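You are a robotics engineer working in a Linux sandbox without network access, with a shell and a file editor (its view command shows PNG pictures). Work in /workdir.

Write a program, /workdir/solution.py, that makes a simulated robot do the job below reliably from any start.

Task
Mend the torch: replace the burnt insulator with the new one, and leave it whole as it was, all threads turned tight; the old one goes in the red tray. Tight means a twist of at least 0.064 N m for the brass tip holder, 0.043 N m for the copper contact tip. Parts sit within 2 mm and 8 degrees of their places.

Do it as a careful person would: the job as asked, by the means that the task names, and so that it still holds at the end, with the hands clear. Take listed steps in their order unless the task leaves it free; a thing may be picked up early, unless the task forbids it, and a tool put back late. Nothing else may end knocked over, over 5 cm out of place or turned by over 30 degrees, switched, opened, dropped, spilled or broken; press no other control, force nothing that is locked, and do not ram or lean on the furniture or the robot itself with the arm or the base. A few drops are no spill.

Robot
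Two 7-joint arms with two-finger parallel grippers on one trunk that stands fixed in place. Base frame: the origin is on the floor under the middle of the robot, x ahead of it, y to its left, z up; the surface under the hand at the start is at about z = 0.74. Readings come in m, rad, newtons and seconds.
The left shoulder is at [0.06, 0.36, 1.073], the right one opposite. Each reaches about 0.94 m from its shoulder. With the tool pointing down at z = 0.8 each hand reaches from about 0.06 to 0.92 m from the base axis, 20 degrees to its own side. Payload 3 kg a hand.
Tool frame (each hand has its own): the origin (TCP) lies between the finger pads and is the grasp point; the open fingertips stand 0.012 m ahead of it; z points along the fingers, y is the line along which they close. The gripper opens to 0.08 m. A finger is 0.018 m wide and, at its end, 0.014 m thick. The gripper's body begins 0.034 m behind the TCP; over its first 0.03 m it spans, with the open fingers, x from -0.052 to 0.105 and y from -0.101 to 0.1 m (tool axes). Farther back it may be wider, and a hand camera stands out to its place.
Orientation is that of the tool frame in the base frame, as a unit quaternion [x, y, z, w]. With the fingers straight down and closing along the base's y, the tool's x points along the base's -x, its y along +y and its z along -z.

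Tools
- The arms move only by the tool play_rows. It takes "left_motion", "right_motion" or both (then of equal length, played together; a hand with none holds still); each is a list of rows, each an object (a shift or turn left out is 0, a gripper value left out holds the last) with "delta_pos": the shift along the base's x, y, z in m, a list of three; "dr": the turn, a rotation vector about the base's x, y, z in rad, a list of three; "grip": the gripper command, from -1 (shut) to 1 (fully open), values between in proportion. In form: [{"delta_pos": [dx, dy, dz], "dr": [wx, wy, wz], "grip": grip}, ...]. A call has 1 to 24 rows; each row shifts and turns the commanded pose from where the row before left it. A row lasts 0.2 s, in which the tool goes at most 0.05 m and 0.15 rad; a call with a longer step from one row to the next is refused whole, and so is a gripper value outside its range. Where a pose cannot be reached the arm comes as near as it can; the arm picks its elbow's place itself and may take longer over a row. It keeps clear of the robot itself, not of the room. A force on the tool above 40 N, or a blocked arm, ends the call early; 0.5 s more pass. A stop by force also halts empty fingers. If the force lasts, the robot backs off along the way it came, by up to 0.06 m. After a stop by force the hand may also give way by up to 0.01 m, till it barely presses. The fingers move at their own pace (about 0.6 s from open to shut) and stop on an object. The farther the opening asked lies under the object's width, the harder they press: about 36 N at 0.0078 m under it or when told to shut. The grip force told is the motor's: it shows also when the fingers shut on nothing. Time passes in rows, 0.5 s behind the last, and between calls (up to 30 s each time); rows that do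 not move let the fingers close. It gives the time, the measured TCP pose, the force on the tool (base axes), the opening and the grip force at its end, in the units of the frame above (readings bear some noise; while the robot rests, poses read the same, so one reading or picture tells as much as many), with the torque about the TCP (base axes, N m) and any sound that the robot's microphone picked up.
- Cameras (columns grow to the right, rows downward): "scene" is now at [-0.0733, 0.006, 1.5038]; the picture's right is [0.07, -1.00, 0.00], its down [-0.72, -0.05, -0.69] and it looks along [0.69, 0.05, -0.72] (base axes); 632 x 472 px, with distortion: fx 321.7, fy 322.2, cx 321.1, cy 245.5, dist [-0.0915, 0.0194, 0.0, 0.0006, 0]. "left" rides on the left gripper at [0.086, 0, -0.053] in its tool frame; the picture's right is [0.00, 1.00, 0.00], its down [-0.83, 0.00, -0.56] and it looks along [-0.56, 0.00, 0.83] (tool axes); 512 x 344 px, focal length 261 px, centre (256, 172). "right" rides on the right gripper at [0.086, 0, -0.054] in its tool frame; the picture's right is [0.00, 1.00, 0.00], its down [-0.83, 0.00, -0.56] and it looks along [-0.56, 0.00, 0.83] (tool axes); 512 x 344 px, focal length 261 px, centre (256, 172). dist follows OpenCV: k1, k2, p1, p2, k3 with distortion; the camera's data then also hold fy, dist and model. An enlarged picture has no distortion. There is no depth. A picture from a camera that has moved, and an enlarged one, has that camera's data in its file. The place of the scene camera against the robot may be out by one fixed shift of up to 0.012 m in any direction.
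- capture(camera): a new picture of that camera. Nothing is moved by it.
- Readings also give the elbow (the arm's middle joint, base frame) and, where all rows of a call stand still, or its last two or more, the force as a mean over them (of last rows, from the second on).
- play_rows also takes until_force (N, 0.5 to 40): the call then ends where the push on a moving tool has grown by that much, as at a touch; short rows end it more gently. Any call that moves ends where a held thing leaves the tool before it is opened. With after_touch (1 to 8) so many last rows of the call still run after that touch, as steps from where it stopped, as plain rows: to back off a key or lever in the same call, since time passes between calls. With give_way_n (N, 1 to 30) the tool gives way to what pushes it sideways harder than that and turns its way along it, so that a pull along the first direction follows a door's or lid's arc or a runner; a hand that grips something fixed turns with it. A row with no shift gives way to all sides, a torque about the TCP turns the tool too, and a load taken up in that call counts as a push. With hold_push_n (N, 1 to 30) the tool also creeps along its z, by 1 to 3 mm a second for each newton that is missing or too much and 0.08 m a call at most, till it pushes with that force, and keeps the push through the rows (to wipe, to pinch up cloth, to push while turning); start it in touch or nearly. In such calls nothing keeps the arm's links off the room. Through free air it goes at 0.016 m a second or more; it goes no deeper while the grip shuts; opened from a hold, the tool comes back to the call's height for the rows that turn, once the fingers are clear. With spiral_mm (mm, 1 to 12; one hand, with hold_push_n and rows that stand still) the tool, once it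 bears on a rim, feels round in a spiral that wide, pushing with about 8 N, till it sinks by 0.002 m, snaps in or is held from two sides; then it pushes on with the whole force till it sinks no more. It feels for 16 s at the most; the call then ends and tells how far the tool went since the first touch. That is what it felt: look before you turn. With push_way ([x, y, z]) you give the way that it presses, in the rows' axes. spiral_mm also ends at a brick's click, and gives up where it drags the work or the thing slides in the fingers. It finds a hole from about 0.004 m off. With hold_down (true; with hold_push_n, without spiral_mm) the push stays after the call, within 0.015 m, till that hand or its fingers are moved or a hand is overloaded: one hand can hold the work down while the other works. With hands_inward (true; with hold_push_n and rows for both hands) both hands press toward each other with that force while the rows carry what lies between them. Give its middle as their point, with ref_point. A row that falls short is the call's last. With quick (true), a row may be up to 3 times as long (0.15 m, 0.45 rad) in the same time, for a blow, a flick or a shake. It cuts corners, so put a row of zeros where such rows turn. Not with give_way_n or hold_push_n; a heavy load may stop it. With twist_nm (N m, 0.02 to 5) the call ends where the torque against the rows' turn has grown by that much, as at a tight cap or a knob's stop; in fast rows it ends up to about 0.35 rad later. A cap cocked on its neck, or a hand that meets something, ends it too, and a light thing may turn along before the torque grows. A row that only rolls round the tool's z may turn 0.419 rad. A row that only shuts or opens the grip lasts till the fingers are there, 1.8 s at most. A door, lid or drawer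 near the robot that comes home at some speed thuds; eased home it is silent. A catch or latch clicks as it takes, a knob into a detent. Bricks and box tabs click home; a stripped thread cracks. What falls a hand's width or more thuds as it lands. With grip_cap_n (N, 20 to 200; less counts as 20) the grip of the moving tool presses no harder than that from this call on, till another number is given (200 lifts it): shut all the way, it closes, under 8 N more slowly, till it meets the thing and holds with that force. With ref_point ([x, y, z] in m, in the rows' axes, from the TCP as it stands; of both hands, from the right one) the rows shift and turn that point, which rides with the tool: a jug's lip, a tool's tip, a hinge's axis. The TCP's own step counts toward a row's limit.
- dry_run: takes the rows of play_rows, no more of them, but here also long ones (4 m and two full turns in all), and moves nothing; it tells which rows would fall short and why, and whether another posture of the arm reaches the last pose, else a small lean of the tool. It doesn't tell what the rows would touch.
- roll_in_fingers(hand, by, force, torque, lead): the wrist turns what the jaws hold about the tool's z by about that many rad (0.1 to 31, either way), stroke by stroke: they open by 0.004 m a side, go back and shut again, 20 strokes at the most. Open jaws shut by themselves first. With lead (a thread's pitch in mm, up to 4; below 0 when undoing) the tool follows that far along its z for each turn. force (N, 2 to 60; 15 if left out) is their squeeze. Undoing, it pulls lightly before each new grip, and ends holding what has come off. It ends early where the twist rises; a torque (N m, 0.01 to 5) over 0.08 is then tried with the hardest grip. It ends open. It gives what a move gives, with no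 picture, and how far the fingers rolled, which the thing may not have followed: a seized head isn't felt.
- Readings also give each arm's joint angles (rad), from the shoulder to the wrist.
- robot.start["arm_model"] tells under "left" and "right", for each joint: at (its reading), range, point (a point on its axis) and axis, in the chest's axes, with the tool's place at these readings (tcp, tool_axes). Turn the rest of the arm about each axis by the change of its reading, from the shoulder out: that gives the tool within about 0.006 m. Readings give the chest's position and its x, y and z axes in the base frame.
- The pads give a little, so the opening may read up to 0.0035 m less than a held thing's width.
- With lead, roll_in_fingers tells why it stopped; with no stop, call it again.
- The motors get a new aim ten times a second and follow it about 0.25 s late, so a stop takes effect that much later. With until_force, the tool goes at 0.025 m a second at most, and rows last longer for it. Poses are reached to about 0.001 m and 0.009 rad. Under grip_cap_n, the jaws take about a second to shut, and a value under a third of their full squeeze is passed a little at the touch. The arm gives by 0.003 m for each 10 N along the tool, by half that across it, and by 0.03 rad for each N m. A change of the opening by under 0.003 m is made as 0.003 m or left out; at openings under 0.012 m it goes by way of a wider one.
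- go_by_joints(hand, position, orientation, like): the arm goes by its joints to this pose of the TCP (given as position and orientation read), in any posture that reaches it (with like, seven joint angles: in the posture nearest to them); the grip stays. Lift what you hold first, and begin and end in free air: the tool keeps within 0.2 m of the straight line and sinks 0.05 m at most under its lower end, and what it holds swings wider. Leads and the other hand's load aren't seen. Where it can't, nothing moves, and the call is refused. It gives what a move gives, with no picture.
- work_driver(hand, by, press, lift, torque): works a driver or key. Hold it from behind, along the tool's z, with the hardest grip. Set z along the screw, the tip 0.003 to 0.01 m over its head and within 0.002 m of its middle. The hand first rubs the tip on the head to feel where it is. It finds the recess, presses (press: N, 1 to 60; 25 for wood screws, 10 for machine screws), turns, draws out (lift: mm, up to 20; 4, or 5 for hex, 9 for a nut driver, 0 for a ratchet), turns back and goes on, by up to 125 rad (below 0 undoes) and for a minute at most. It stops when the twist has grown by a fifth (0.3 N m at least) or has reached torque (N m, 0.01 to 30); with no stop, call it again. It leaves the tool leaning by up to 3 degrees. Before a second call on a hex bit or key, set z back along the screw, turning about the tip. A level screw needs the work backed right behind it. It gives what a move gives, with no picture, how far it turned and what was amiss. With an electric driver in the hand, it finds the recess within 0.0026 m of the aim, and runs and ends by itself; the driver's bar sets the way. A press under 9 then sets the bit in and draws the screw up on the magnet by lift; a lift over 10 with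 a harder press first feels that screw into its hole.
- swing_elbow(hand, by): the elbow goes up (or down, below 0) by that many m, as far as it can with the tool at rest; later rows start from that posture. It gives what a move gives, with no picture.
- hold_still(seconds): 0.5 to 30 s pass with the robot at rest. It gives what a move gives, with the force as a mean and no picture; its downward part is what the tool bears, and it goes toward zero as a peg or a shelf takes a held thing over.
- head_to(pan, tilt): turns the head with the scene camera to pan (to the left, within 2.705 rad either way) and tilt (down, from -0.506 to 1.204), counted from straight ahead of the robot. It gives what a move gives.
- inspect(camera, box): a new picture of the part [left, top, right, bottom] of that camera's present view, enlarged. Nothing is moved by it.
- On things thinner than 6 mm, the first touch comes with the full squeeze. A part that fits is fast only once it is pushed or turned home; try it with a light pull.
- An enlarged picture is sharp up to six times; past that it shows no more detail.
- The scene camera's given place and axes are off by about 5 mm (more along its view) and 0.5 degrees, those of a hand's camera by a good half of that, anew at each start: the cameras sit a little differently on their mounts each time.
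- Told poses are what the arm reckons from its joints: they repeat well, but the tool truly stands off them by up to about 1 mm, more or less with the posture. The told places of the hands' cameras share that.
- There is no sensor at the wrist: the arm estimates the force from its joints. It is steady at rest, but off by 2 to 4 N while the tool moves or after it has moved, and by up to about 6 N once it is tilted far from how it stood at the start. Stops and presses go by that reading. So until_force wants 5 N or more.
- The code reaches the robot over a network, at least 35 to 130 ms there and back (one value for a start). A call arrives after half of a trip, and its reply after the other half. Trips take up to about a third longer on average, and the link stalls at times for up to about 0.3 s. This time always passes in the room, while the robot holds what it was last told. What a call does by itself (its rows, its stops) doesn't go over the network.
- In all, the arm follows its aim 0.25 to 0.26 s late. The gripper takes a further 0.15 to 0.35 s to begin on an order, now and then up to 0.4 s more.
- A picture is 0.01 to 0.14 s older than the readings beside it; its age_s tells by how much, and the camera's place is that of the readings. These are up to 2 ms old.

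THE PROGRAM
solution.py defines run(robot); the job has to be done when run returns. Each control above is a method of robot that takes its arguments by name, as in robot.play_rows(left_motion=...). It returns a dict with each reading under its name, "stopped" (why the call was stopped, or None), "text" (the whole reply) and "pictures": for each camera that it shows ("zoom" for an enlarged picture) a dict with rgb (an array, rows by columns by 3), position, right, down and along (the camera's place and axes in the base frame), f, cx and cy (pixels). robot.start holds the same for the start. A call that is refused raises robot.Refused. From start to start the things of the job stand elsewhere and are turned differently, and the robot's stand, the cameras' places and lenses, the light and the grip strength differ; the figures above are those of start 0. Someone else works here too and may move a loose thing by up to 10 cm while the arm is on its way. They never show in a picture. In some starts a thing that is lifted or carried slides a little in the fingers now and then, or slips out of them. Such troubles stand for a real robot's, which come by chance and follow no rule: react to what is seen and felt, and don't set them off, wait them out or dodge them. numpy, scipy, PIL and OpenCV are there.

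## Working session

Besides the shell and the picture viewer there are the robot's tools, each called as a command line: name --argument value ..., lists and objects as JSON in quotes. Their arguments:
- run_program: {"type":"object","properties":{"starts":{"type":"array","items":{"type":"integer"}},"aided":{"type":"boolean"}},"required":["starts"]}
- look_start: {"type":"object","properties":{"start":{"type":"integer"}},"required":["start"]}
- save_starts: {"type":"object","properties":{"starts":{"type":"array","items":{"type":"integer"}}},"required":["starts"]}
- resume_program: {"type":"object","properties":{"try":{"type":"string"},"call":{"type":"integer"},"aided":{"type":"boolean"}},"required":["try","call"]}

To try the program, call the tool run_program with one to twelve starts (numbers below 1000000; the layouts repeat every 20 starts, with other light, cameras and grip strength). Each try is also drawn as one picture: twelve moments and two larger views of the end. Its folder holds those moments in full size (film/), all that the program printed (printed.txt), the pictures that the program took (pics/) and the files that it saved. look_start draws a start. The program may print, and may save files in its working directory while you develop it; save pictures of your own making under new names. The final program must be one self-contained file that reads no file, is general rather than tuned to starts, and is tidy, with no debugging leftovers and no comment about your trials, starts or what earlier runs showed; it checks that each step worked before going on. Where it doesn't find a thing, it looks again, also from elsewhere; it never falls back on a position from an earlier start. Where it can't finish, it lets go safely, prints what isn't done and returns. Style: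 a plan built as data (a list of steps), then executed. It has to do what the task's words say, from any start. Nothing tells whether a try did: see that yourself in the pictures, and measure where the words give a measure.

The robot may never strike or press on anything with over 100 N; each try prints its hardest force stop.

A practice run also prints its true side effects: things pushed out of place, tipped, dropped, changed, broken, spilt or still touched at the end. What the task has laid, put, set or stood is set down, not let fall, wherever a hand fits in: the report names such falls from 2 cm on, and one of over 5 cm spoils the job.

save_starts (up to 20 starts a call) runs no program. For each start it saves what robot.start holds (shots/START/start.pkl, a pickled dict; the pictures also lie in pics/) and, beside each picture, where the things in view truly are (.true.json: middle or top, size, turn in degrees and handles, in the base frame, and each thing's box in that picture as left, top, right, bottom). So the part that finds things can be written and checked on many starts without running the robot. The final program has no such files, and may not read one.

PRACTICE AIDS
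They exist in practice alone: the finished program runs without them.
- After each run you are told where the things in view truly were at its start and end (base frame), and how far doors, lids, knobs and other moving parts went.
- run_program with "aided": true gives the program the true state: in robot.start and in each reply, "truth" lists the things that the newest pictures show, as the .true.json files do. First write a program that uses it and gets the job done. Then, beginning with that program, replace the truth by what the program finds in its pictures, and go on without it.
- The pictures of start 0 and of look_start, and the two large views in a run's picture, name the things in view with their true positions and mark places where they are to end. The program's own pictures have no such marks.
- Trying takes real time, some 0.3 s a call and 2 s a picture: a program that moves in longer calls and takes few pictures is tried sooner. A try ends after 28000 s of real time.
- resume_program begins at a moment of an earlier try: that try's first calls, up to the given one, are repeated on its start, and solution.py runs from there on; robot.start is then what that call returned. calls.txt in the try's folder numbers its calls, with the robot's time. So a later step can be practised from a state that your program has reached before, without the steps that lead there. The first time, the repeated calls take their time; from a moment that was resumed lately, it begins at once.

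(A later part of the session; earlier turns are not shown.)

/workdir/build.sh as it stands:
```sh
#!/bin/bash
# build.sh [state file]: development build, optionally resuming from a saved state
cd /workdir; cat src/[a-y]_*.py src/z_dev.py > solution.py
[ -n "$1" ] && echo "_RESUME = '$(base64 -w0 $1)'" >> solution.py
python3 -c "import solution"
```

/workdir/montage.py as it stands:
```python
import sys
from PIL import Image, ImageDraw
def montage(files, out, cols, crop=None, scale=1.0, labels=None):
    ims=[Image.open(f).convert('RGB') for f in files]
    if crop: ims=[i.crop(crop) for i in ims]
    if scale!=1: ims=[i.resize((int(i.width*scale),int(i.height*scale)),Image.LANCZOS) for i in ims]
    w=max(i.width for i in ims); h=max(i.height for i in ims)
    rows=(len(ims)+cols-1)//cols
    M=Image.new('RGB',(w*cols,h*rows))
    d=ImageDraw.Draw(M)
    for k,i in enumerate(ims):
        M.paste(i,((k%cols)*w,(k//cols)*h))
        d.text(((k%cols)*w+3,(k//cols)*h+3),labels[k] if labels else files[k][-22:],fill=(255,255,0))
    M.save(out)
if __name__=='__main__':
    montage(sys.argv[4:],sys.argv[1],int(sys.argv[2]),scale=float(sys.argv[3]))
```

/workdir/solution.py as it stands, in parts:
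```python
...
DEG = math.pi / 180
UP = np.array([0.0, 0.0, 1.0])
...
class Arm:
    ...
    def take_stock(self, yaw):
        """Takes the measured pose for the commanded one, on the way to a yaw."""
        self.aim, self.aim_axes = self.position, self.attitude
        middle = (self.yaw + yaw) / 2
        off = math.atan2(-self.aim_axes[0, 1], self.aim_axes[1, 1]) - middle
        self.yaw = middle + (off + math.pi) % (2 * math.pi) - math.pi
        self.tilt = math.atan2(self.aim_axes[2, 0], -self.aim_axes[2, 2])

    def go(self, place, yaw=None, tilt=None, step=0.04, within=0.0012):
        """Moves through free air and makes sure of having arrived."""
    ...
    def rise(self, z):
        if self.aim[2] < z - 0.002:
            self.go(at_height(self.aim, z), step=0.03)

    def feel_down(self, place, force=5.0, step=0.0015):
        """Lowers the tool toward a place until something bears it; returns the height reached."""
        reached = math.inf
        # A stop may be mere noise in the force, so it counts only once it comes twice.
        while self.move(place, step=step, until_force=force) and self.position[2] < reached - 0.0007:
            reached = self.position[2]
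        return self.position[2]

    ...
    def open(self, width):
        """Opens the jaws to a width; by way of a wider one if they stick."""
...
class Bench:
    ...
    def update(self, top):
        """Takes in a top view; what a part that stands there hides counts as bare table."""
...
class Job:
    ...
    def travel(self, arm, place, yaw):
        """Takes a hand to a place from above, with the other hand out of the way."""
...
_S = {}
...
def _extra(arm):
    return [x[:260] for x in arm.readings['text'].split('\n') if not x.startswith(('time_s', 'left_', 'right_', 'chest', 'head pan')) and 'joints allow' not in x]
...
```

run_program --starts '[11]' --aided true

```text
start 11: the program ran to its end; ended at 298 s after 212 calls; force stops 0; side effects: none; picture: runs/027_start11/film.png
truly, at the start (base frame, m): new insulator middle [0.517, 0.097, 0.746], turned -1.0 degrees; copper contact tip middle [0.55, 0.02, 0.927], turned -90.0 degrees; silver nozzle middle [0.55, 0.02, 0.897], turned -90.0 degrees; mig scrap top [0.602, -0.144, 0.744], turned -114.0 degrees; grooved yellow roller middle [0.593, 0.33, 0.746], turned -90.0 degrees; grooved yellow roller middle [0.525, 0.33, 0.746], turned -90.0 degrees; red tray middle [0.602, -0.144, 0.752], turned -114.0 degrees; grooved blue roller middle [0.593, 0.4, 0.746], turned -90.0 degrees
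truly, at the end (base frame, m): new insulator middle [0.517, 0.097, 0.746], turned -1.0 degrees; blue spacer ring middle [0.55, 0.02, 0.884], turned -90.0 degrees; white gas diffuser middle [0.43, 0.1, 0.75], turned -90.0 degrees; brass tip holder middle [0.55, 0.02, 0.903], turned -90.0 degrees; copper contact tip middle [0.573, 0.195, 0.761], turned 120.0 degrees; silver nozzle middle [0.4, 0.411, 0.787], turned -90.0 degrees; burnt insulator middle [0.55, 0.02, 0.874], turned -90.0 degrees; mig scrap top [0.602, -0.144, 0.744], turned -114.0 degrees; grooved yellow roller middle [0.525, 0.33, 0.746], turned -90.0 degrees; grooved yellow roller middle [0.593, 0.33, 0.746], turned -90.0 degrees; red tray middle [0.602, -0.144, 0.752], turned -114.0 degrees; plain black roller middle [0.525, 0.4, 0.746], turned -90.0 degrees; grooved blue roller middle [0.593, 0.4, 0.746], turned -90.0 degrees; red axle cap middle [0.661, 0.4, 0.746], turned -90.0 degrees; grooved blue roller middle [0.525, 0.47, 0.746], turned -90.0 degrees; plain black roller middle [0.593, 0.47, 0.746], turned -90.0 degrees
The torch is mended.
calls 212 time 297.7 real 207
```

```bash
cd /workdir && awk '$2=="play_rows" && (NR%3==0){printf "%s p %.2f %.2f %.2f q %.2f %.2f %.2f %.2f %.2f %.2f %.2f ez %.2f\n",$1,$3,$4,$5,$6,$7,$8,$9,$10,$11,$12,$15}' runs/027_start11/joints.txt | uniq -f1
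```

```text
5 p 0.55 0.01 1.07 q 0.22 0.17 0.42 1.86 -0.07 1.13 0.67 ez 1.37
11 p 0.55 0.02 1.02 q -0.14 0.27 0.79 1.96 -0.23 1.00 -2.38 ez 1.36
17 p 0.55 0.02 0.94 q -0.12 0.40 0.77 2.01 -0.37 0.87 -2.29 ez 1.34
23 p 0.54 0.02 0.97 q 0.43 0.15 0.21 2.24 -0.49 0.52 1.03 ez 1.37
29 p 0.55 0.02 1.04 q 0.34 0.17 0.29 1.92 -0.06 1.05 0.64 ez 1.37
33 p 0.33 0.48 1.13 q -0.07 -0.90 -0.27 2.65 -0.21 1.37 -0.20 ez 1.33
38 p 0.33 0.48 1.13 q -0.07 -0.90 -0.27 2.65 -0.22 1.37 -0.20 ez 1.33
50 p 0.33 0.48 1.13 q -0.07 -0.90 -0.27 2.65 -0.21 1.37 -0.20 ez 1.33
62 p 0.52 0.09 1.00 q 0.12 0.02 0.41 2.23 -0.01 0.90 0.54 ez 1.39
67 p 0.55 0.02 1.01 q 0.19 0.23 0.44 1.97 -0.12 0.97 0.68 ez 1.36
71 p 0.55 0.02 0.92 q 0.23 0.36 0.40 2.04 -0.20 0.78 0.74 ez 1.34
74 p 0.55 0.02 0.92 q 0.23 0.36 0.40 2.03 -0.19 0.79 0.74 ez 1.34
77 p 0.55 0.02 1.01 q 0.20 0.22 0.43 1.96 -0.11 0.98 0.68 ez 1.36
80 p 0.40 0.41 1.03 q -0.11 -0.60 -0.04 2.75 -0.03 0.99 -0.13 ez 1.38
84 p 0.40 0.41 0.81 q -0.10 0.09 -0.04 2.88 0.01 0.17 -0.16 ez 1.38
91 p 0.40 0.41 1.01 q -0.10 -0.56 -0.05 2.80 -0.03 0.90 -0.13 ez 1.38
94 p 0.55 0.02 0.97 q 0.24 0.27 0.39 2.00 -0.13 0.89 0.69 ez 1.36
98 p 0.55 0.02 0.93 q -0.20 0.47 0.86 2.01 -0.46 0.87 -2.77 ez 1.33
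104 p 0.55 0.02 0.93 q 0.41 0.32 0.20 2.03 -0.09 0.81 1.17 ez 1.35
110 p 0.55 0.02 0.93 q -0.20 0.46 0.86 2.01 -0.46 0.87 -2.77 ez 1.33
113 p 0.55 0.02 0.93 q 0.41 0.32 0.20 2.03 -0.09 0.81 1.18 ez 1.35
116 p 0.55 0.02 0.93 q 0.41 0.32 0.20 2.03 -0.09 0.81 1.17 ez 1.35
119 p 0.55 0.02 0.93 q -0.20 0.46 0.85 2.01 -0.46 0.87 -2.77 ez 1.33
125 p 0.55 0.02 0.94 q 0.41 0.32 0.20 2.02 -0.09 0.81 1.17 ez 1.35
128 p 0.55 0.02 0.94 q -0.20 0.45 0.85 2.01 -0.45 0.87 -2.78 ez 1.33
131 p 0.55 0.02 0.93 q -0.20 0.46 0.85 2.01 -0.45 0.86 -2.78 ez 1.33
134 p 0.55 0.02 0.94 q 0.41 0.31 0.20 2.03 -0.09 0.81 1.17 ez 1.35
137 p 0.55 0.02 0.94 q -0.16 0.43 0.81 2.01 -0.41 0.86 -2.80 ez 1.34
140 p 0.55 0.02 0.94 q -0.16 0.44 0.81 2.01 -0.41 0.87 -2.81 ez 1.33
143 p 0.55 0.02 0.94 q 0.44 0.31 0.17 2.02 -0.08 0.81 1.17 ez 1.35
146 p 0.55 0.02 0.94 q -0.13 0.42 0.78 2.01 -0.39 0.86 -2.82 ez 1.34
152 p 0.55 0.02 0.94 q 0.46 0.31 0.15 2.03 -0.06 0.81 1.15 ez 1.35
155 p 0.55 0.02 0.94 q -0.11 0.41 0.76 2.02 -0.38 0.85 -2.83 ez 1.34
158 p 0.55 0.02 0.94 q -0.11 0.41 0.76 2.01 -0.37 0.86 -2.83 ez 1.34
161 p 0.55 0.02 0.94 q 0.47 0.30 0.14 2.03 -0.06 0.81 1.15 ez 1.35
164 p 0.55 0.02 1.01 q 0.46 0.21 0.15 1.97 -0.04 0.97 1.13 ez 1.37
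169 p 0.59 0.19 1.01 q 0.24 0.10 0.07 2.12 -0.01 0.92 0.31 ez 1.38
173 p 0.59 0.19 0.79 q 0.26 0.53 0.04 2.17 -0.06 0.45 0.35 ez 1.31
176 p 0.59 0.19 0.77 q 0.26 0.56 0.04 2.16 -0.06 0.42 0.36 ez 1.30
180 p 0.57 0.20 0.77 q 0.26 0.53 0.04 2.23 -0.06 0.39 0.35 ez 1.30
183 p 0.57 0.20 0.77 q 0.26 0.55 0.04 2.22 -0.06 0.38 0.35 ez 1.30
190 p 0.55 0.02 1.01 q 0.41 0.21 0.21 1.97 -0.05 0.97 0.64 ez 1.36
194 p 0.55 0.02 0.96 q 0.41 0.27 0.20 2.01 -0.07 0.86 0.66 ez 1.36
197 p 0.55 0.02 0.91 q 0.42 0.35 0.19 2.04 -0.10 0.76 0.67 ez 1.34
200 p 0.55 0.02 0.95 q 0.41 0.29 0.20 2.02 -0.08 0.84 0.66 ez 1.35
204 p 0.43 0.10 1.03 q 0.40 -0.24 0.21 2.44 0.07 0.93 0.56 ez 1.40
207 p 0.43 0.10 0.76 q 0.47 0.45 0.10 2.50 -0.23 0.20 0.78 ez 1.32
```

```bash
cd /workdir && ./build.sh runs/025_start11/state_0700.pkl && cat >> solution.py <<'E'
def _EXP(job):
    arm = job.left
    r = _S['spy']
    def show(w): print(w, arm.position, arm.readings['left_joint angles'], arm.readings['left_elbow'], r.t, _extra(arm))
    show('0')
    arm.rise(1.06); show('risen')
    arm.readings.update(r.swing_elbow(hand='left', by=0.3)); show('swing')
    arm.take_stock(0.0)
    arm.go(arm.home, 0.0, 0.0); show('home')
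    arm.go(np.array([0.5,0.05,1.05]), 0.0, 0.0); show('back')
    arm.go(arm.home, 0.0, 0.0); show('home')
    try:
        arm.readings.update(r.go_by_joints(hand='left', position=list(arm.home), orientation=[0,1,0,0], like=[0,-0.9,0,2.65,0,1.37,0])); show('gbj')
    except r.Refused as e: print('refused', e)
E
```

```text
(no output)
```

resume_program --try "runs/025_start11" --call 700 --aided false

```text
start 11: the program ran to its end; ended at 988 s after 10 calls; force stops 0; side effects: none; picture: runs/028_start11/film.png
truly, at the start (base frame, m): new insulator middle [0.517, 0.097, 0.746], turned -1.0 degrees; copper contact tip middle [0.55, 0.02, 0.927], turned -90.0 degrees; silver nozzle middle [0.55, 0.02, 0.897], turned -90.0 degrees; mig scrap top [0.602, -0.144, 0.744], turned -114.0 degrees; grooved yellow roller middle [0.593, 0.33, 0.746], turned -90.0 degrees; grooved yellow roller middle [0.525, 0.33, 0.746], turned -90.0 degrees; red tray middle [0.602, -0.144, 0.752], turned -114.0 degrees; grooved blue roller middle [0.593, 0.4, 0.746], turned -90.0 degrees
truly, at the end (base frame, m): copper contact tip middle [0.55, 0.02, 0.927], turned 120.0 degrees; silver nozzle middle [0.55, 0.02, 0.897], turned -90.0 degrees; burnt insulator middle [0.601, -0.14, 0.75], turned -105.0 degrees; mig scrap top [0.602, -0.144, 0.744], turned -114.0 degrees; grooved blue roller middle [0.525, 0.47, 0.746], turned -90.0 degrees; plain black roller middle [0.525, 0.4, 0.746], turned -90.0 degrees; long plain rib middle [0.602, -0.49, 0.77], turned -90.0 degrees
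0 [0.55 0.02 0.97] [2.56, -0.927, -1.7, 1.932, -0.986, 1.257, 1.215] [0.3211, 0.4339, 1.254] 967.3 []
risen [0.55 0.02 1.06] [2.522, -0.859, -1.564, 1.841, -0.876, 1.4, 1.164] [0.302, 0.4309, 1.2801] 970.1 []
swing [0.55 0.02 1.06] [2.78, -0.291, -2.091, 1.892, -0.278, 1.119, 0.796] [0.207, 0.339, 1.3639] 971.8 ['left hand out of reach, approached as far as the arm can: row 1']
home [0.33 0.48 1.13] [2.046, 1.0, -2.644, 2.634, 0.421, 1.454, -0.864] [-0.0091, 0.1398, 1.3048] 975.1 []
back [0.5  0.05 1.05] [2.025, 0.958, -1.738, 2.058, 0.955, 1.422, -0.04] [0.0229, 0.0991, 1.266] 978.3 []
home [0.33 0.48 1.13] [2.021, 1.009, -2.627, 2.63, 0.436, 1.468, -0.878] [-0.0031, 0.1361, 1.3021] 981.5 []
gbj [0.33 0.48 1.13] [-0.117, -0.881, -0.232, 2.646, -0.182, 1.37, -0.229] [-0.134, 0.3561, 1.3359] 988.0 []
The torch is mended.
calls 710 time 988.0 real 11
```

```bash
cd /workdir && grep -H -E "left the tool|SLIP" runs/*/log.txt | grep -v "not in its seat" | cut -c1-170; sed -n '/lift off the diffuser/,/unscrew the tip holder/p' runs/025_start8/log.txt | cut -c1-150
```

```text
runs/022_start2/log.txt:[321] SLIP why=the burnt insulator is not on the torch
runs/022_start7/log.txt:[329] SLIP why=the new insulator is no longer where it stood
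runs/025_start8/log.txt:   [196] STOP stopped in row 5 (left hand): the held thing left the tool; the commanded pose is now the measured one
runs/025_start8/log.txt:[197] SLIP why=the white gas diffuser has left the left hand
runs/025_start8/log.txt:   [223] STOP stopped in row 11 (left hand): the held thing left the tool; the commanded pose is now the measured one
runs/025_start8/log.txt:[224] SLIP why=the white gas diffuser has left the left hand
runs/025_start9/log.txt:   [79] STOP stopped in row 11 (left hand): the held thing left the tool; the commanded pose is now the measured one
runs/025_start9/log.txt:[80] SLIP why=the silver nozzle has left the left hand
== [180] t=255.0 lift off the diffuser
[185] sight diffus @[549.4 20.3 898.5] err=[-0.6 0.3 0.5] tilt=0 yaw=-90.0 match=0.65 tint=0.02 moved=[ 0. 0. -9.83]
   [196] heard: thud
   [196] STOP stopped in row 5 (left hand): the held thing left the tool; the commanded pose is now the measured one
[197] SLIP why=the white gas diffuser has left the left hand
[203] sight diffus @[429.9 100.5 740.3] err=[-0.1 0.5 0.3] tilt=0 yaw=-16.0 match=0.66 tint=0.02 moved=[-0.27 -0.06 0. ]
[210] sight diffus @[429.8 100.2 740.3] err=[-0.2 0.2 0.3] tilt=0 yaw=-16.0 match=0.64 tint=0.06 moved=[-0.08 -0.25 0. ]
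[213] sight diffus @[429.3 100.5 740.3] err=[-0.7 0.5 0.3] tilt=0 yaw=-16.0 match=0.6 tint=0.08 moved=[-0.5 0.23 0. ]
[213] cross diffus @[429.8 100.5 740.1] moved=[ 0.5 -0.01 -0.19]
[216] sight diffus @[428.9 100.6 740.3] err=[-1.1 0.6 0.3] tilt=0 yaw=-16.0 match=0.5 tint=0.11 moved=[-0.87 0.1 0. ]
   [223] heard: thud
   [223] STOP stopped in row 11 (left hand): the held thing left the tool; the commanded pose is now the measured one
[224] SLIP why=the white gas diffuser has left the left hand
[230] sight diffus @[429.6 100.5 740.3] err=[-0.4 0.5 0.3] tilt=0 yaw=23.0 match=0.66 tint=0.03 moved=[-0.84 -0.37 0. ]
[238] sight diffus @[429.6 100.8 740.3] err=[-0.4 0.8 0.3] tilt=0 yaw=23.0 match=0.64 tint=0.24 moved=[0.03 0.25 0. ]
[241] sight diffus @[429.1 100.5 740.3] err=[-0.9 0.5 0.3] tilt=0 yaw=23.0 match=0.6 tint=0.15 moved=[-0.55 -0.3 0. ]
[241] cross diffus @[429.6 100.5 739.7] moved=[ 0.55 -0.01 -0.57]
[244] sight diffus @[429.1 100.4 740.3] err=[-0.9 0.4 0.3] tilt=0 yaw=23.0 match=0.49 tint=0.22 moved=[-0.55 -0.01 0. ]
[259] sight diffus @[429. 100.1 740.3] err=[-2. 0.1 0.3] tilt=0 yaw=24.0 match=0.61 tint=0.14 moved=[-0.88 0.41 0. ]
== [259] t=355.6 unscrew the tip holder
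```

View /workdir/runs/025_start9/film/08_118s.png

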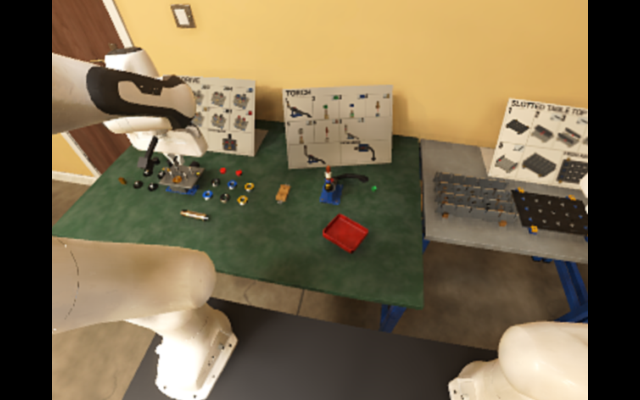

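```bash
cd /workdir && grep -h -B3 "not in its seat" runs/025_start10/log.txt runs/025_start13/log.txt | cut -c1-150 | head -30; echo; for f in runs/025_start1[0-3]/log.txt runs/022_start[15]/log.txt; do awk '/sight/ && /moved=\[ ?0\. +0\. /{for(i=1;i<=NF;i++) if($i ~ /^match=|^tint=/) printf "%s ", substr($i,index($i,"=")+1); printf "%s| ", substr($3,1,3)}' $f; echo; done; ls runs/025_start9/pics | sed -n '1,200p' | tr '\n' ' ' | sed 's/[0-9]*_[a-z]*.json//g'
```

```text
[359] down insula @[600.2 -30.2 867.8] short=-0.2 force=[-1.7 0.5 5.4]
[363] sight insula @[600.2 -29.9 868.6] err=[-0.8 0.1 0.6] tilt=0 yaw=8.0 match=0.16 tint=0.12 moved=[ 0. 0. -2.42]
[365] sight insula @[600.2 -29.9 867.9] err=[-0.8 0.1 -0.1] tilt=0 yaw=8.0 match=0.25 tint=0.28 moved=[ 0. 0. -3.13]
[366] SLIP why=the new insulator is not in its seat
--
[396] down insula @[599.9 -29.9 868.5] short=0.54 force=[ 0.6 -0.8 -0.2]
[400] sight insula @[600.2 -29.9 868.6] err=[0.2 0.1 0.6] tilt=0 yaw=3.0 match=0.16 tint=0.12 moved=[ 0. 0. -2.39]
[402] sight insula @[600.2 -29.9 868.1] err=[0.2 0.1 0.1] tilt=0 yaw=3.0 match=0.41 tint=0.27 moved=[ 0. 0. -2.96]
[403] SLIP why=the new insulator is not in its seat
--
[430] down insula @[600.3 -29.6 868.8] short=0.82 force=[ 0.5 -1.8 0. ]
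[434] sight insula @[600.2 -29.9 868. ] err=[ 0.2 0.1 -0. ] tilt=0 yaw=-1.0 match=0.14 tint=0.14 moved=[ 0. 0. -3.04]
[436] sight insula @[600.2 -29.9 868.1] err=[0.2 0.1 0.1] tilt=0 yaw=-1.0 match=0.24 tint=0.28 moved=[ 0. 0. -2.89]
[437] SLIP why=the new insulator is not in its seat
--
[459] down insula @[600.1 -29.7 867.7] short=-0.29 force=[-1.6 1. 5. ]
[463] sight insula @[600.2 -29.9 868.7] err=[0.2 0.1 0.7] tilt=0 yaw=3.0 match=0.21 tint=0.13 moved=[ 0. 0. -2.34]
[465] sight insula @[600.2 -29.9 867.5] err=[ 0.2 0.1 -0.5] tilt=0 yaw=3.0 match=0.39 tint=0.28 moved=[ 0. 0. -3.51]
[466] SLIP why=the new insulator is not in its seat
--
[492] down insula @[600.8 -29.9 868.6] short=0.61 force=[-0.6 0.1 5.2]
[496] sight insula @[600.2 -29.9 867.5] err=[ 0.2 0.1 -0.5] tilt=0 yaw=-2.0 match=0.2 tint=0.12 moved=[ 0. 0. -3.46]
[498] sight insula @[600.2 -29.9 869.2] err=[0.2 0.1 1.2] tilt=0 yaw=-2.0 match=0.2 tint=0.28 moved=[ 0. 0. -1.77]
[499] SLIP why=the new insulator is not in its seat
--
[401] down ring @[550.8 -79.6 881.1] short=0.3 force=[-0.7 -0.8 1. ]
[405] sight ring @[550.3 -79. 880.4] err=[1.3 1. 0.4] tilt=0 yaw=-165.0 match=0.21 tint=0.08 moved=[ 0. 0. -3.4]
[407] sight ring @[550.3 -79. 881.2] err=[1.3 1. 1.2] tilt=0 yaw=-165.0 match=0.4 tint=0.22 moved=[ 0. 0. -2.57]
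[408] SLIP why=the blue spacer ring is not in its seat

0.6 0.08 noz| 0.34 0.05 tip| 0.64 0.01 dif| 0.52 0.02 hol| 0.48 0.12 rin| 0.1 0.0 ins| 0.16 0.12 ins| 0.25 0.28 ins| 0.25 0.11 ins| 0.31 0.11 ins| 0.16 0.12 ins| 0.41 0.27 ins| 0.37 0.11 ins| 0.25 0.11 ins| 0.14 0.14 ins| 0.24 0.28 ins| 0.27 0.12 ins| 0.24 0.11 ins| 0.21 0.13 ins| 0.39 0.28 ins| 0.28 0.1 ins| 0.27 0.11 ins| 0.2 0.12 ins| 0.2 0.28 ins| 0.27 0.12 ins| 0.27 0.11 ins| 0.24 0.13 ins| 0.36 0.18 rin| 0.67 0.15 hol| 0.66 0.12 hol| 0.67 0.06 hol| 0.65 0.16 hol| 0.6 0.06 hol| 0.59 0.13 dif| 0.4 0.11 tip| 0.55 0.05 noz| 
0.61 0.07 noz| 0.41 0.09 tip| 0.65 0.02 dif| 0.59 0.05 hol| 0.5 0.11 rin| 0.29 0.02 ins| 0.43 0.14 ins| 0.48 0.15 rin| 0.6 0.08 hol| 0.63 0.09 hol| 0.59 0.03 hol| 0.6 0.09 hol| 0.66 0.1 hol| 0.61 0.25 dif| 0.37 0.13 tip| 0.57 0.03 noz| 
0.56 0.03 noz| 0.38 0.12 tip| 0.63 0.12 dif| 0.51 0.03 hol| 0.46 0.17 rin| 0.25 0.01 ins| 0.28 0.07 ins| 0.38 0.1 rin| 0.44 0.09 hol| 0.55 0.14 hol| 0.57 0.05 hol| 0.55 0.14 hol| 0.56 0.13 hol| 0.63 0.01 dif| 0.4 0.08 tip| 0.5 0.02 noz| 0.55 0.06 noz| 
0.6 0.2 noz| 0.41 0.09 tip| 0.63 0.05 dif| 0.57 0.15 hol| 0.44 0.1 rin| 0.25 0.01 ins| 0.36 0.11 ins| 0.21 0.08 rin| 0.4 0.22 rin| 0.39 0.11 rin| 0.29 0.11 rin| 0.24 0.12 rin| 0.59 0.05 hol| 0.6 0.04 hol| 0.58 0.14 hol| 0.58 0.06 hol| 0.65 0.08 hol| 0.43 0.16 dif| 0.34 0.17 tip| 0.55 0.2 noz| 
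0.54 0.3 noz| 0.37 0.12 tip| 0.55 0.16 dif| 0.5 0.03 hol| 0.33 0.13 rin| 0.25 0.01 ins| 0.37 0.05 ins| 0.3 0.12 rin| 0.59 0.12 hol| 0.66 0.11 hol| 0.63 0.06 hol| 0.62 0.11 hol| 0.66 0.16 hol| 0.61 0.03 dif| 0.41 0.02 tip| 0.33 0.08 tip| 0.59 0.35 noz| 
0.56 0.05 noz| 0.33 0.16 tip| 0.61 0.21 dif| 0.55 0.07 hol| 0.5 0.18 rin| 0.28 0.02 ins| 0.24 0.05 ins| 0.41 0.09 rin| 0.54 0.1 hol| 0.63 0.11 hol| 0.55 0.05 hol| 0.48 0.12 hol| 0.62 0.15 hol| 0.6 0.17 dif| 0.35 0.13 tip| 0.57 0.01 noz| 
 000_left.png  000_right.png  000_scene.png  004_scene.png  005_zoom.png  007_zoom.png  010_zoom.png  012_zoom.png  015_zoom.png  018_zoom.png  020_zoom.png  023_zoom.png  025_zoom.png  028_zoom.png  030_zoom.png  032_zoom.png  035_left.png  040_zoom.png  042_zoom.png  045_zoom.png  047_zoom.png  050_zoom.png  052_zoom.png  054_zoom.png  057_zoom.png  059_zoom.png  062_zoom.png  064_zoom.png  067_right.png  069_right.png  073_left.png  074_left.png  078_zoom.png  079_left.png  084_zoom.png  101_left.png  104_zoom.png  106_zoom.png  108_zoom.png  111_zoom.png  113_zoom.png  116_zoom.png  121_right.png  124_zoom.png  127_zoom.png  129_zoom.png  131_zoom.png  133_zoom.png 
```

```bash
cd /workdir && python3 montage.py pics/m.png 2 1.0 runs/025_start9/pics/101_left.png runs/025_start9/pics/104_zoom.png runs/025_start9/pics/121_right.png runs/025_start9/pics/106_zoom.png
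```

```text
(no output)
```

View /workdir/pics/m.png

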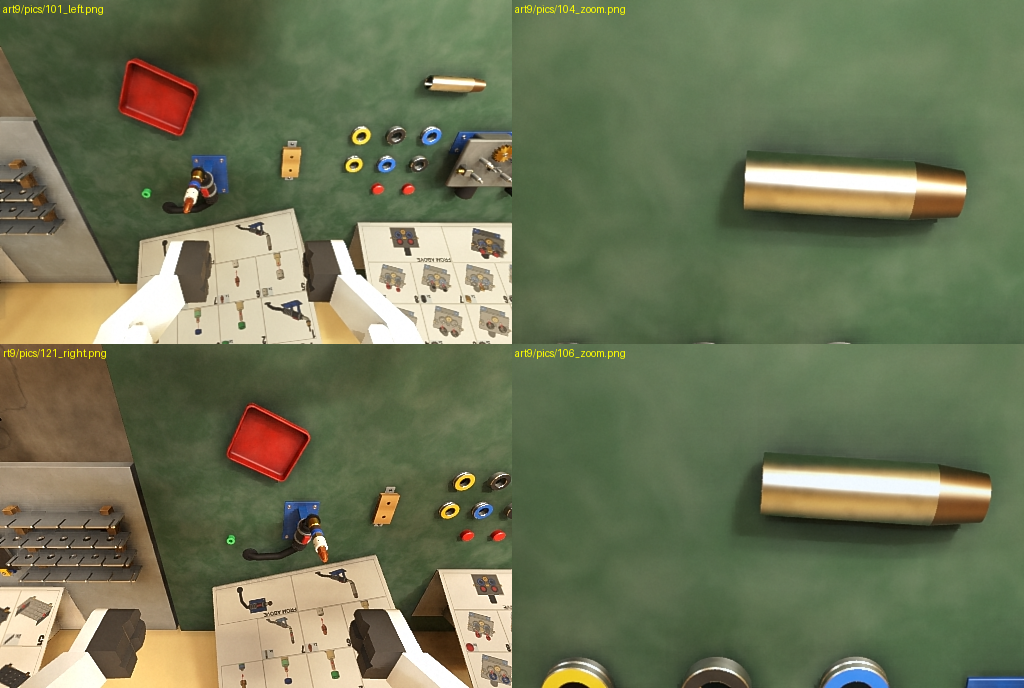

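```bash
cd /workdir && ls runs/027_start11/*.pkl; ./build.sh runs/027_start11/$(ls runs/027_start11 | grep pkl | sed -n 2p) && cat >> solution.py <<'E'
def _EXP(job):
    arm = job.left
    r = _S['spy']
    def show(w): print(w, np.round((arm.position - [0,0,arm.axis[2]])*1e3,1), arm.readings['left_joint angles'], arm.force, _extra(arm))
    spot = np.array([0.38, 0.16, arm.axis[2]])
    arm.open(0.032)
    for yaw, tilts in ((-30, (45, 50, 56)), (-200, (-25, -30, -36, -45))):
        job.travel(arm, spot + UP*0.3, yaw*DEG)
        for t in tilts:
            arm.go(spot + UP*0.09, yaw*DEG, t*DEG)
            arm.feel_down(spot + UP*0.005, 5.0, 0.004); show(f'tilt {t}')
            arm.go(spot + UP*0.09)
    arm.go(spot + UP*0.3); arm.go(spot + UP*0.3, 0.0, 0.0)
    d = r.dry_run(left_motion=[{'delta_pos':[0,0,-0.28],'dr':[0,-0.9,0]}]); print({k:v for k,v in d.items() if not k.startswith(('left_','right_'))})
    d = r.dry_run(left_motion=[{'delta_pos':[0.3,-0.2,-0.28],'dr':[0,0.8,0]}]); print(d['text'])
    d = r.dry_run(left_motion=[{'delta_pos':[0.0,0,-0.1]}]); print(d['text'])
E
```

```text
runs/027_start11/state_0055.pkl
runs/027_start11/state_0065.pkl
runs/027_start11/state_0090.pkl
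runs/027_start11/state_0188.pkl
```

resume_program --try "runs/027_start11" --call 65 --aided true

```text
start 11: the program ran to its end; ended at 119 s after 22 calls; force stops 0; side effects: none; picture: runs/029_start11/film.png
truly, at the start (base frame, m): new insulator middle [0.517, 0.097, 0.746], turned -1.0 degrees; copper contact tip middle [0.55, 0.02, 0.927], turned -90.0 degrees; silver nozzle middle [0.55, 0.02, 0.897], turned -90.0 degrees; mig scrap top [0.602, -0.144, 0.744], turned -114.0 degrees; grooved yellow roller middle [0.593, 0.33, 0.746], turned -90.0 degrees; grooved yellow roller middle [0.525, 0.33, 0.746], turned -90.0 degrees; red tray middle [0.602, -0.144, 0.752], turned -114.0 degrees; grooved blue roller middle [0.593, 0.4, 0.746], turned -90.0 degrees
truly, at the end (base frame, m): new insulator middle [0.517, 0.097, 0.746], turned -1.0 degrees; copper contact tip middle [0.55, 0.02, 0.927], turned -90.0 degrees; silver nozzle middle [0.55, 0.019, 0.897], turned -90.0 degrees; mig scrap top [0.602, -0.144, 0.744], turned -114.0 degrees; grooved blue roller middle [0.525, 0.47, 0.746], turned -90.0 degrees; plain black roller middle [0.525, 0.4, 0.746], turned -90.0 degrees; long plain rib middle [0.602, -0.49, 0.77], turned -90.0 degrees
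tilt 45 [380.4 159.8  14.2] [0.244, 0.613, 0.288, 2.176, -0.154, 1.169, 0.148] [-0.3  1.6  0.9] ["stopped in row 2 (left hand): the force on the tool changed by as much as was asked; the commanded pose now lies on the row's line, as far along as the tool got"]
tilt 50 [387.4 163.8  13.7] [0.25, 0.665, 0.274, 2.094, -0.145, 1.276, 0.145] [1.1 1.4 0.9] ['the left wrist leant on something, up to 8 N', 'hardest press of base, trunk or arm so far: 38 N', "stopped in row 2 (left hand): the force on the tool changed by as much as was asked; the commanded pose now lies on the row's line, as far along as the tool got"]
Stopped: the left arm was stopped: stopped in row 2 (left hand): the arm was blocked (hand on something outside); the commanded pose is now the measured one. Not done: experiment
calls 87 time 118.6 real 26
```

```bash
cd /workdir && sed -i 's/spot = np.array(\[0.38, 0.16, arm.axis\[2\]\])/spot = np.array([0.37, 0.36, arm.axis[2]])/; s/((-30, (45, 50, 56)), (-200, (-25, -30, -36, -45)))/((-70, (50, 56, 62)), (-200, (-25, -30, -36, -45)), (-250+360-50, (-30,)))/' solution.py && tail -14 solution.py | head -8
```

```text
    r = _S['spy']
    def show(w): print(w, np.round((arm.position - [0,0,arm.axis[2]])*1e3,1), arm.readings['left_joint angles'], arm.force, _extra(arm))
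    spot = np.array([0.37, 0.36, arm.axis[2]])
    arm.open(0.032)
    for yaw, tilts in ((-70, (50, 56, 62)), (-200, (-25, -30, -36, -45)), (-250+360-50, (-30,))):
        job.travel(arm, spot + UP*0.3, yaw*DEG)
        for t in tilts:
            arm.go(spot + UP*0.09, yaw*DEG, t*DEG)
```

resume_program --try "runs/027_start11" --call 65 --aided true

```text
start 11: the program ran to its end; ended at 187 s after 53 calls; force stops 1, the hardest at 40 N; side effects: none; picture: runs/030_start11/film.png
truly, at the start (base frame, m): new insulator middle [0.517, 0.097, 0.746], turned -1.0 degrees; copper contact tip middle [0.55, 0.02, 0.927], turned -90.0 degrees; silver nozzle middle [0.55, 0.02, 0.897], turned -90.0 degrees; mig scrap top [0.602, -0.144, 0.744], turned -114.0 degrees; grooved yellow roller middle [0.593, 0.33, 0.746], turned -90.0 degrees; grooved yellow roller middle [0.525, 0.33, 0.746], turned -90.0 degrees; red tray middle [0.602, -0.144, 0.752], turned -114.0 degrees; grooved blue roller middle [0.593, 0.4, 0.746], turned -90.0 degrees
truly, at the end (base frame, m): new insulator middle [0.517, 0.097, 0.746], turned -1.0 degrees; copper contact tip middle [0.55, 0.02, 0.927], turned -90.0 degrees; silver nozzle middle [0.55, 0.02, 0.897], turned -90.0 degrees; mig scrap top [0.602, -0.144, 0.744], turned -114.0 degrees; grooved yellow roller middle [0.525, 0.33, 0.746], turned -90.0 degrees; plain black roller middle [0.525, 0.4, 0.746], turned -90.0 degrees; grooved blue roller middle [0.525, 0.47, 0.746], turned -90.0 degrees; grooved yellow roller middle [0.593, 0.33, 0.746], turned -90.0 degrees; grooved blue roller middle [0.593, 0.4, 0.746], turned -90.0 degrees; plain black roller middle [0.593, 0.47, 0.746], turned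 -90.0 degrees; red axle cap middle [0.661, 0.4, 0.746], turned -90.0 degrees; red axle cap middle [0.661, 0.47, 0.746], turned -90.0 degrees; long plain rib middle [0.602, -0.49, 0.77], turned -90.0 degrees
h the tool turned by [-0.157, 0.0, -0.209] rad about the base axes)', 'left hand would fall short': 'row 1 (row 1: joint 4 at its end (1 is at the shoulder); short by 0.187 m and 0.611 rad; no clear posture reaches the last pose from here; it does with the tool turned by [-0.157, 0.0, -0.209] rad about the base axes)', 'truth': [{'name': 'new insulator', 'centre': [0.517, 0.097, 0.746], 'size': [0.018, 0.017, 0.012], 'yaw': -1.0, 'tilt': 0, 'foot_top_z': [0.74, 0.752]}, {'name': 'copper contact tip', 'centre': [0.55, 0.02, 0.927], 'size': [0.014, 0.012, 0.03], 'yaw': -90.0, 'tilt': 0, 'foot_top_z': [0.912, 0.942]}, {'name': 'silver nozzle', 'centre': [0.55, 0.02, 0.897], 'size': [0.025, 0.025, 0.094], 'yaw': -90.0, 'tilt': 0, 'foot_top_z': [0.85, 0.944]}, {'name': 'mig scrap', 'top': [0.602, -0.144, 0.744], 'size': [0.094, 0.114], 'yaw': -114.0}, {'name': 'grooved yellow roller', 'centre': [0.525, 0.33, 0.746], 'size': [0.036, 0.036, 0.012], 'yaw': -90.0, 'tilt': 0, 'foot_top_z': [0.74, 0.752]}, {'name': 'plain black roller', 'centre': [0.525, 0.4, 0.746], 'size': [0.036, 0.036, 0.012], 'yaw': -90.0, 'tilt': 0, 'foot_top_z': [0.74, 0.752]}, {'name': 'grooved blue roller', 'centre': [0.525, 0.47, 0.746], 'size': [0.036, 0.036, 0.012], 'yaw': -90.0, 'tilt': 0, 'foot_top_z': [0.74, 0.752]}, {'name': 'grooved yellow roller', 'centre': [0.593, 0.33, 0.746], 'size': [0.036, 0.036, 0.012], 'yaw': -90.0, 'tilt': 0, 'foot_top_z': [0.74, 0.752]}, {'name': 'grooved blue roller', 'centre': [0.593, 0.4, 0.746], 'size': [0.036, 0.036, 0.012], 'yaw': -90.0, 'tilt': 0, 'foot_top_z':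 [0.74, 0.752]}, {'name': 'plain black roller', 'centre': [0.593, 0.47, 0.746], 'size': [0.036, 0.036, 0.012], 'yaw': -90.0, 'tilt': 0, 'foot_top_z': [0.74, 0.752]}, {'name': 'red axle cap', 'centre': [0.661, 0.4, 0.746], 'size': [0.023, 0.023, 0.012], 'yaw': -90.0, 'tilt': 0, 'foot_top_z': [0.74, 0.752]}, {'name': 'red axle cap', 'centre': [0.661, 0.47, 0.746], 'size': [0.023, 0.023, 0.012], 'yaw': -90.0, 'tilt': 0, 'foot_top_z': [0.74, 0.752]}, {'name': 'long plain rib', 'centre': [0.602, -0.49, 0.77], 'size': [0.27, 0.004, 0.056], 'yaw': -90.0, 'tilt': 0, 'foot_top_z': [0.742, 0.798]}], 'pictures': {}}
left hand would fall short: row 1 (row 1: the arm is stretched; short by 0.008 m and 0.017 rad; no clear posture reaches the last pose from here; it does with the tool turned by [0.0, -0.524, 0.0] rad about the base axes)
every row is in reach
The torch is mended.
calls 118 time 186.7 real 51
```

```bash
cd /workdir && grep -E "^tilt" runs/030_start11/printed.txt | cut -c1-330 | sed 's/the force on the tool changed by as much as was asked; the commanded pose now lies on the row.s line, as far along as the tool got/F/'; cat runs/030_start11/log.txt | cut -c1-200
```

```text
tilt 50 [369.8 359.4  13.5] [0.023, 0.464, 0.251, 2.538, -0.944, 1.052, -0.075] [-0.3  0.7  0.4] ["stopped in row 2 (left hand): F"]
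tilt 56 [369.8 360.1  17.1] [0.065, 0.51, 0.25, 2.485, -0.916, 1.171, -0.063] [-0.1 -0.2 -0.8] ["stopped in row 2 (left hand): F"]
tilt 62 [370.  359.7  23.5] [0.106, 0.546, 0.246, 2.438, -0.89, 1.285, -0.059] [-0.6  2.1  0.5] ["stopped in row 2 (left hand): F"]
tilt -25 [369.7 360.3  13.9] [2.053, -0.628, -2.19, 2.604, -0.962, 0.894, -2.726] [1.7 0.3 1.3] ["stopped in row 2 (left hand): F"]
tilt -30 [370.1 360.1  13.8] [2.103, -0.656, -2.204, 2.553, -0.909, 0.991, -2.742] [-1.5 -0.3  0.2] ["stopped in row 2 (left hand): F"]
tilt -36 [370.7 360.1  15. ] [2.147, -0.709, -2.213, 2.484, -0.857, 1.124, -2.758] [0.3 1.2 0.5] ['stops so far: 1, the hardest at 40 N', "stopped in row 2 (left hand): F"]
tilt -45 [370.1 359.9  31.2] [2.199, -0.747, -2.203, 2.393, -0.766, 1.323, -2.777] [ 0.9  0.3 -0.1] ['stops so far: 1, the hardest at 40 N', "stopped in row 2 (left hand): F"]
tilt -30 [369.9 359.9  14.2] [-2.047, -0.627, 2.677, 2.906, 0.812, -0.346, 0.974] [ 0.8 -0.4  0.8] ['stops so far: 1, the hardest at 40 N', "stopped in row 2 (left hand): F"]
== [69] t=85.4 experiment
```

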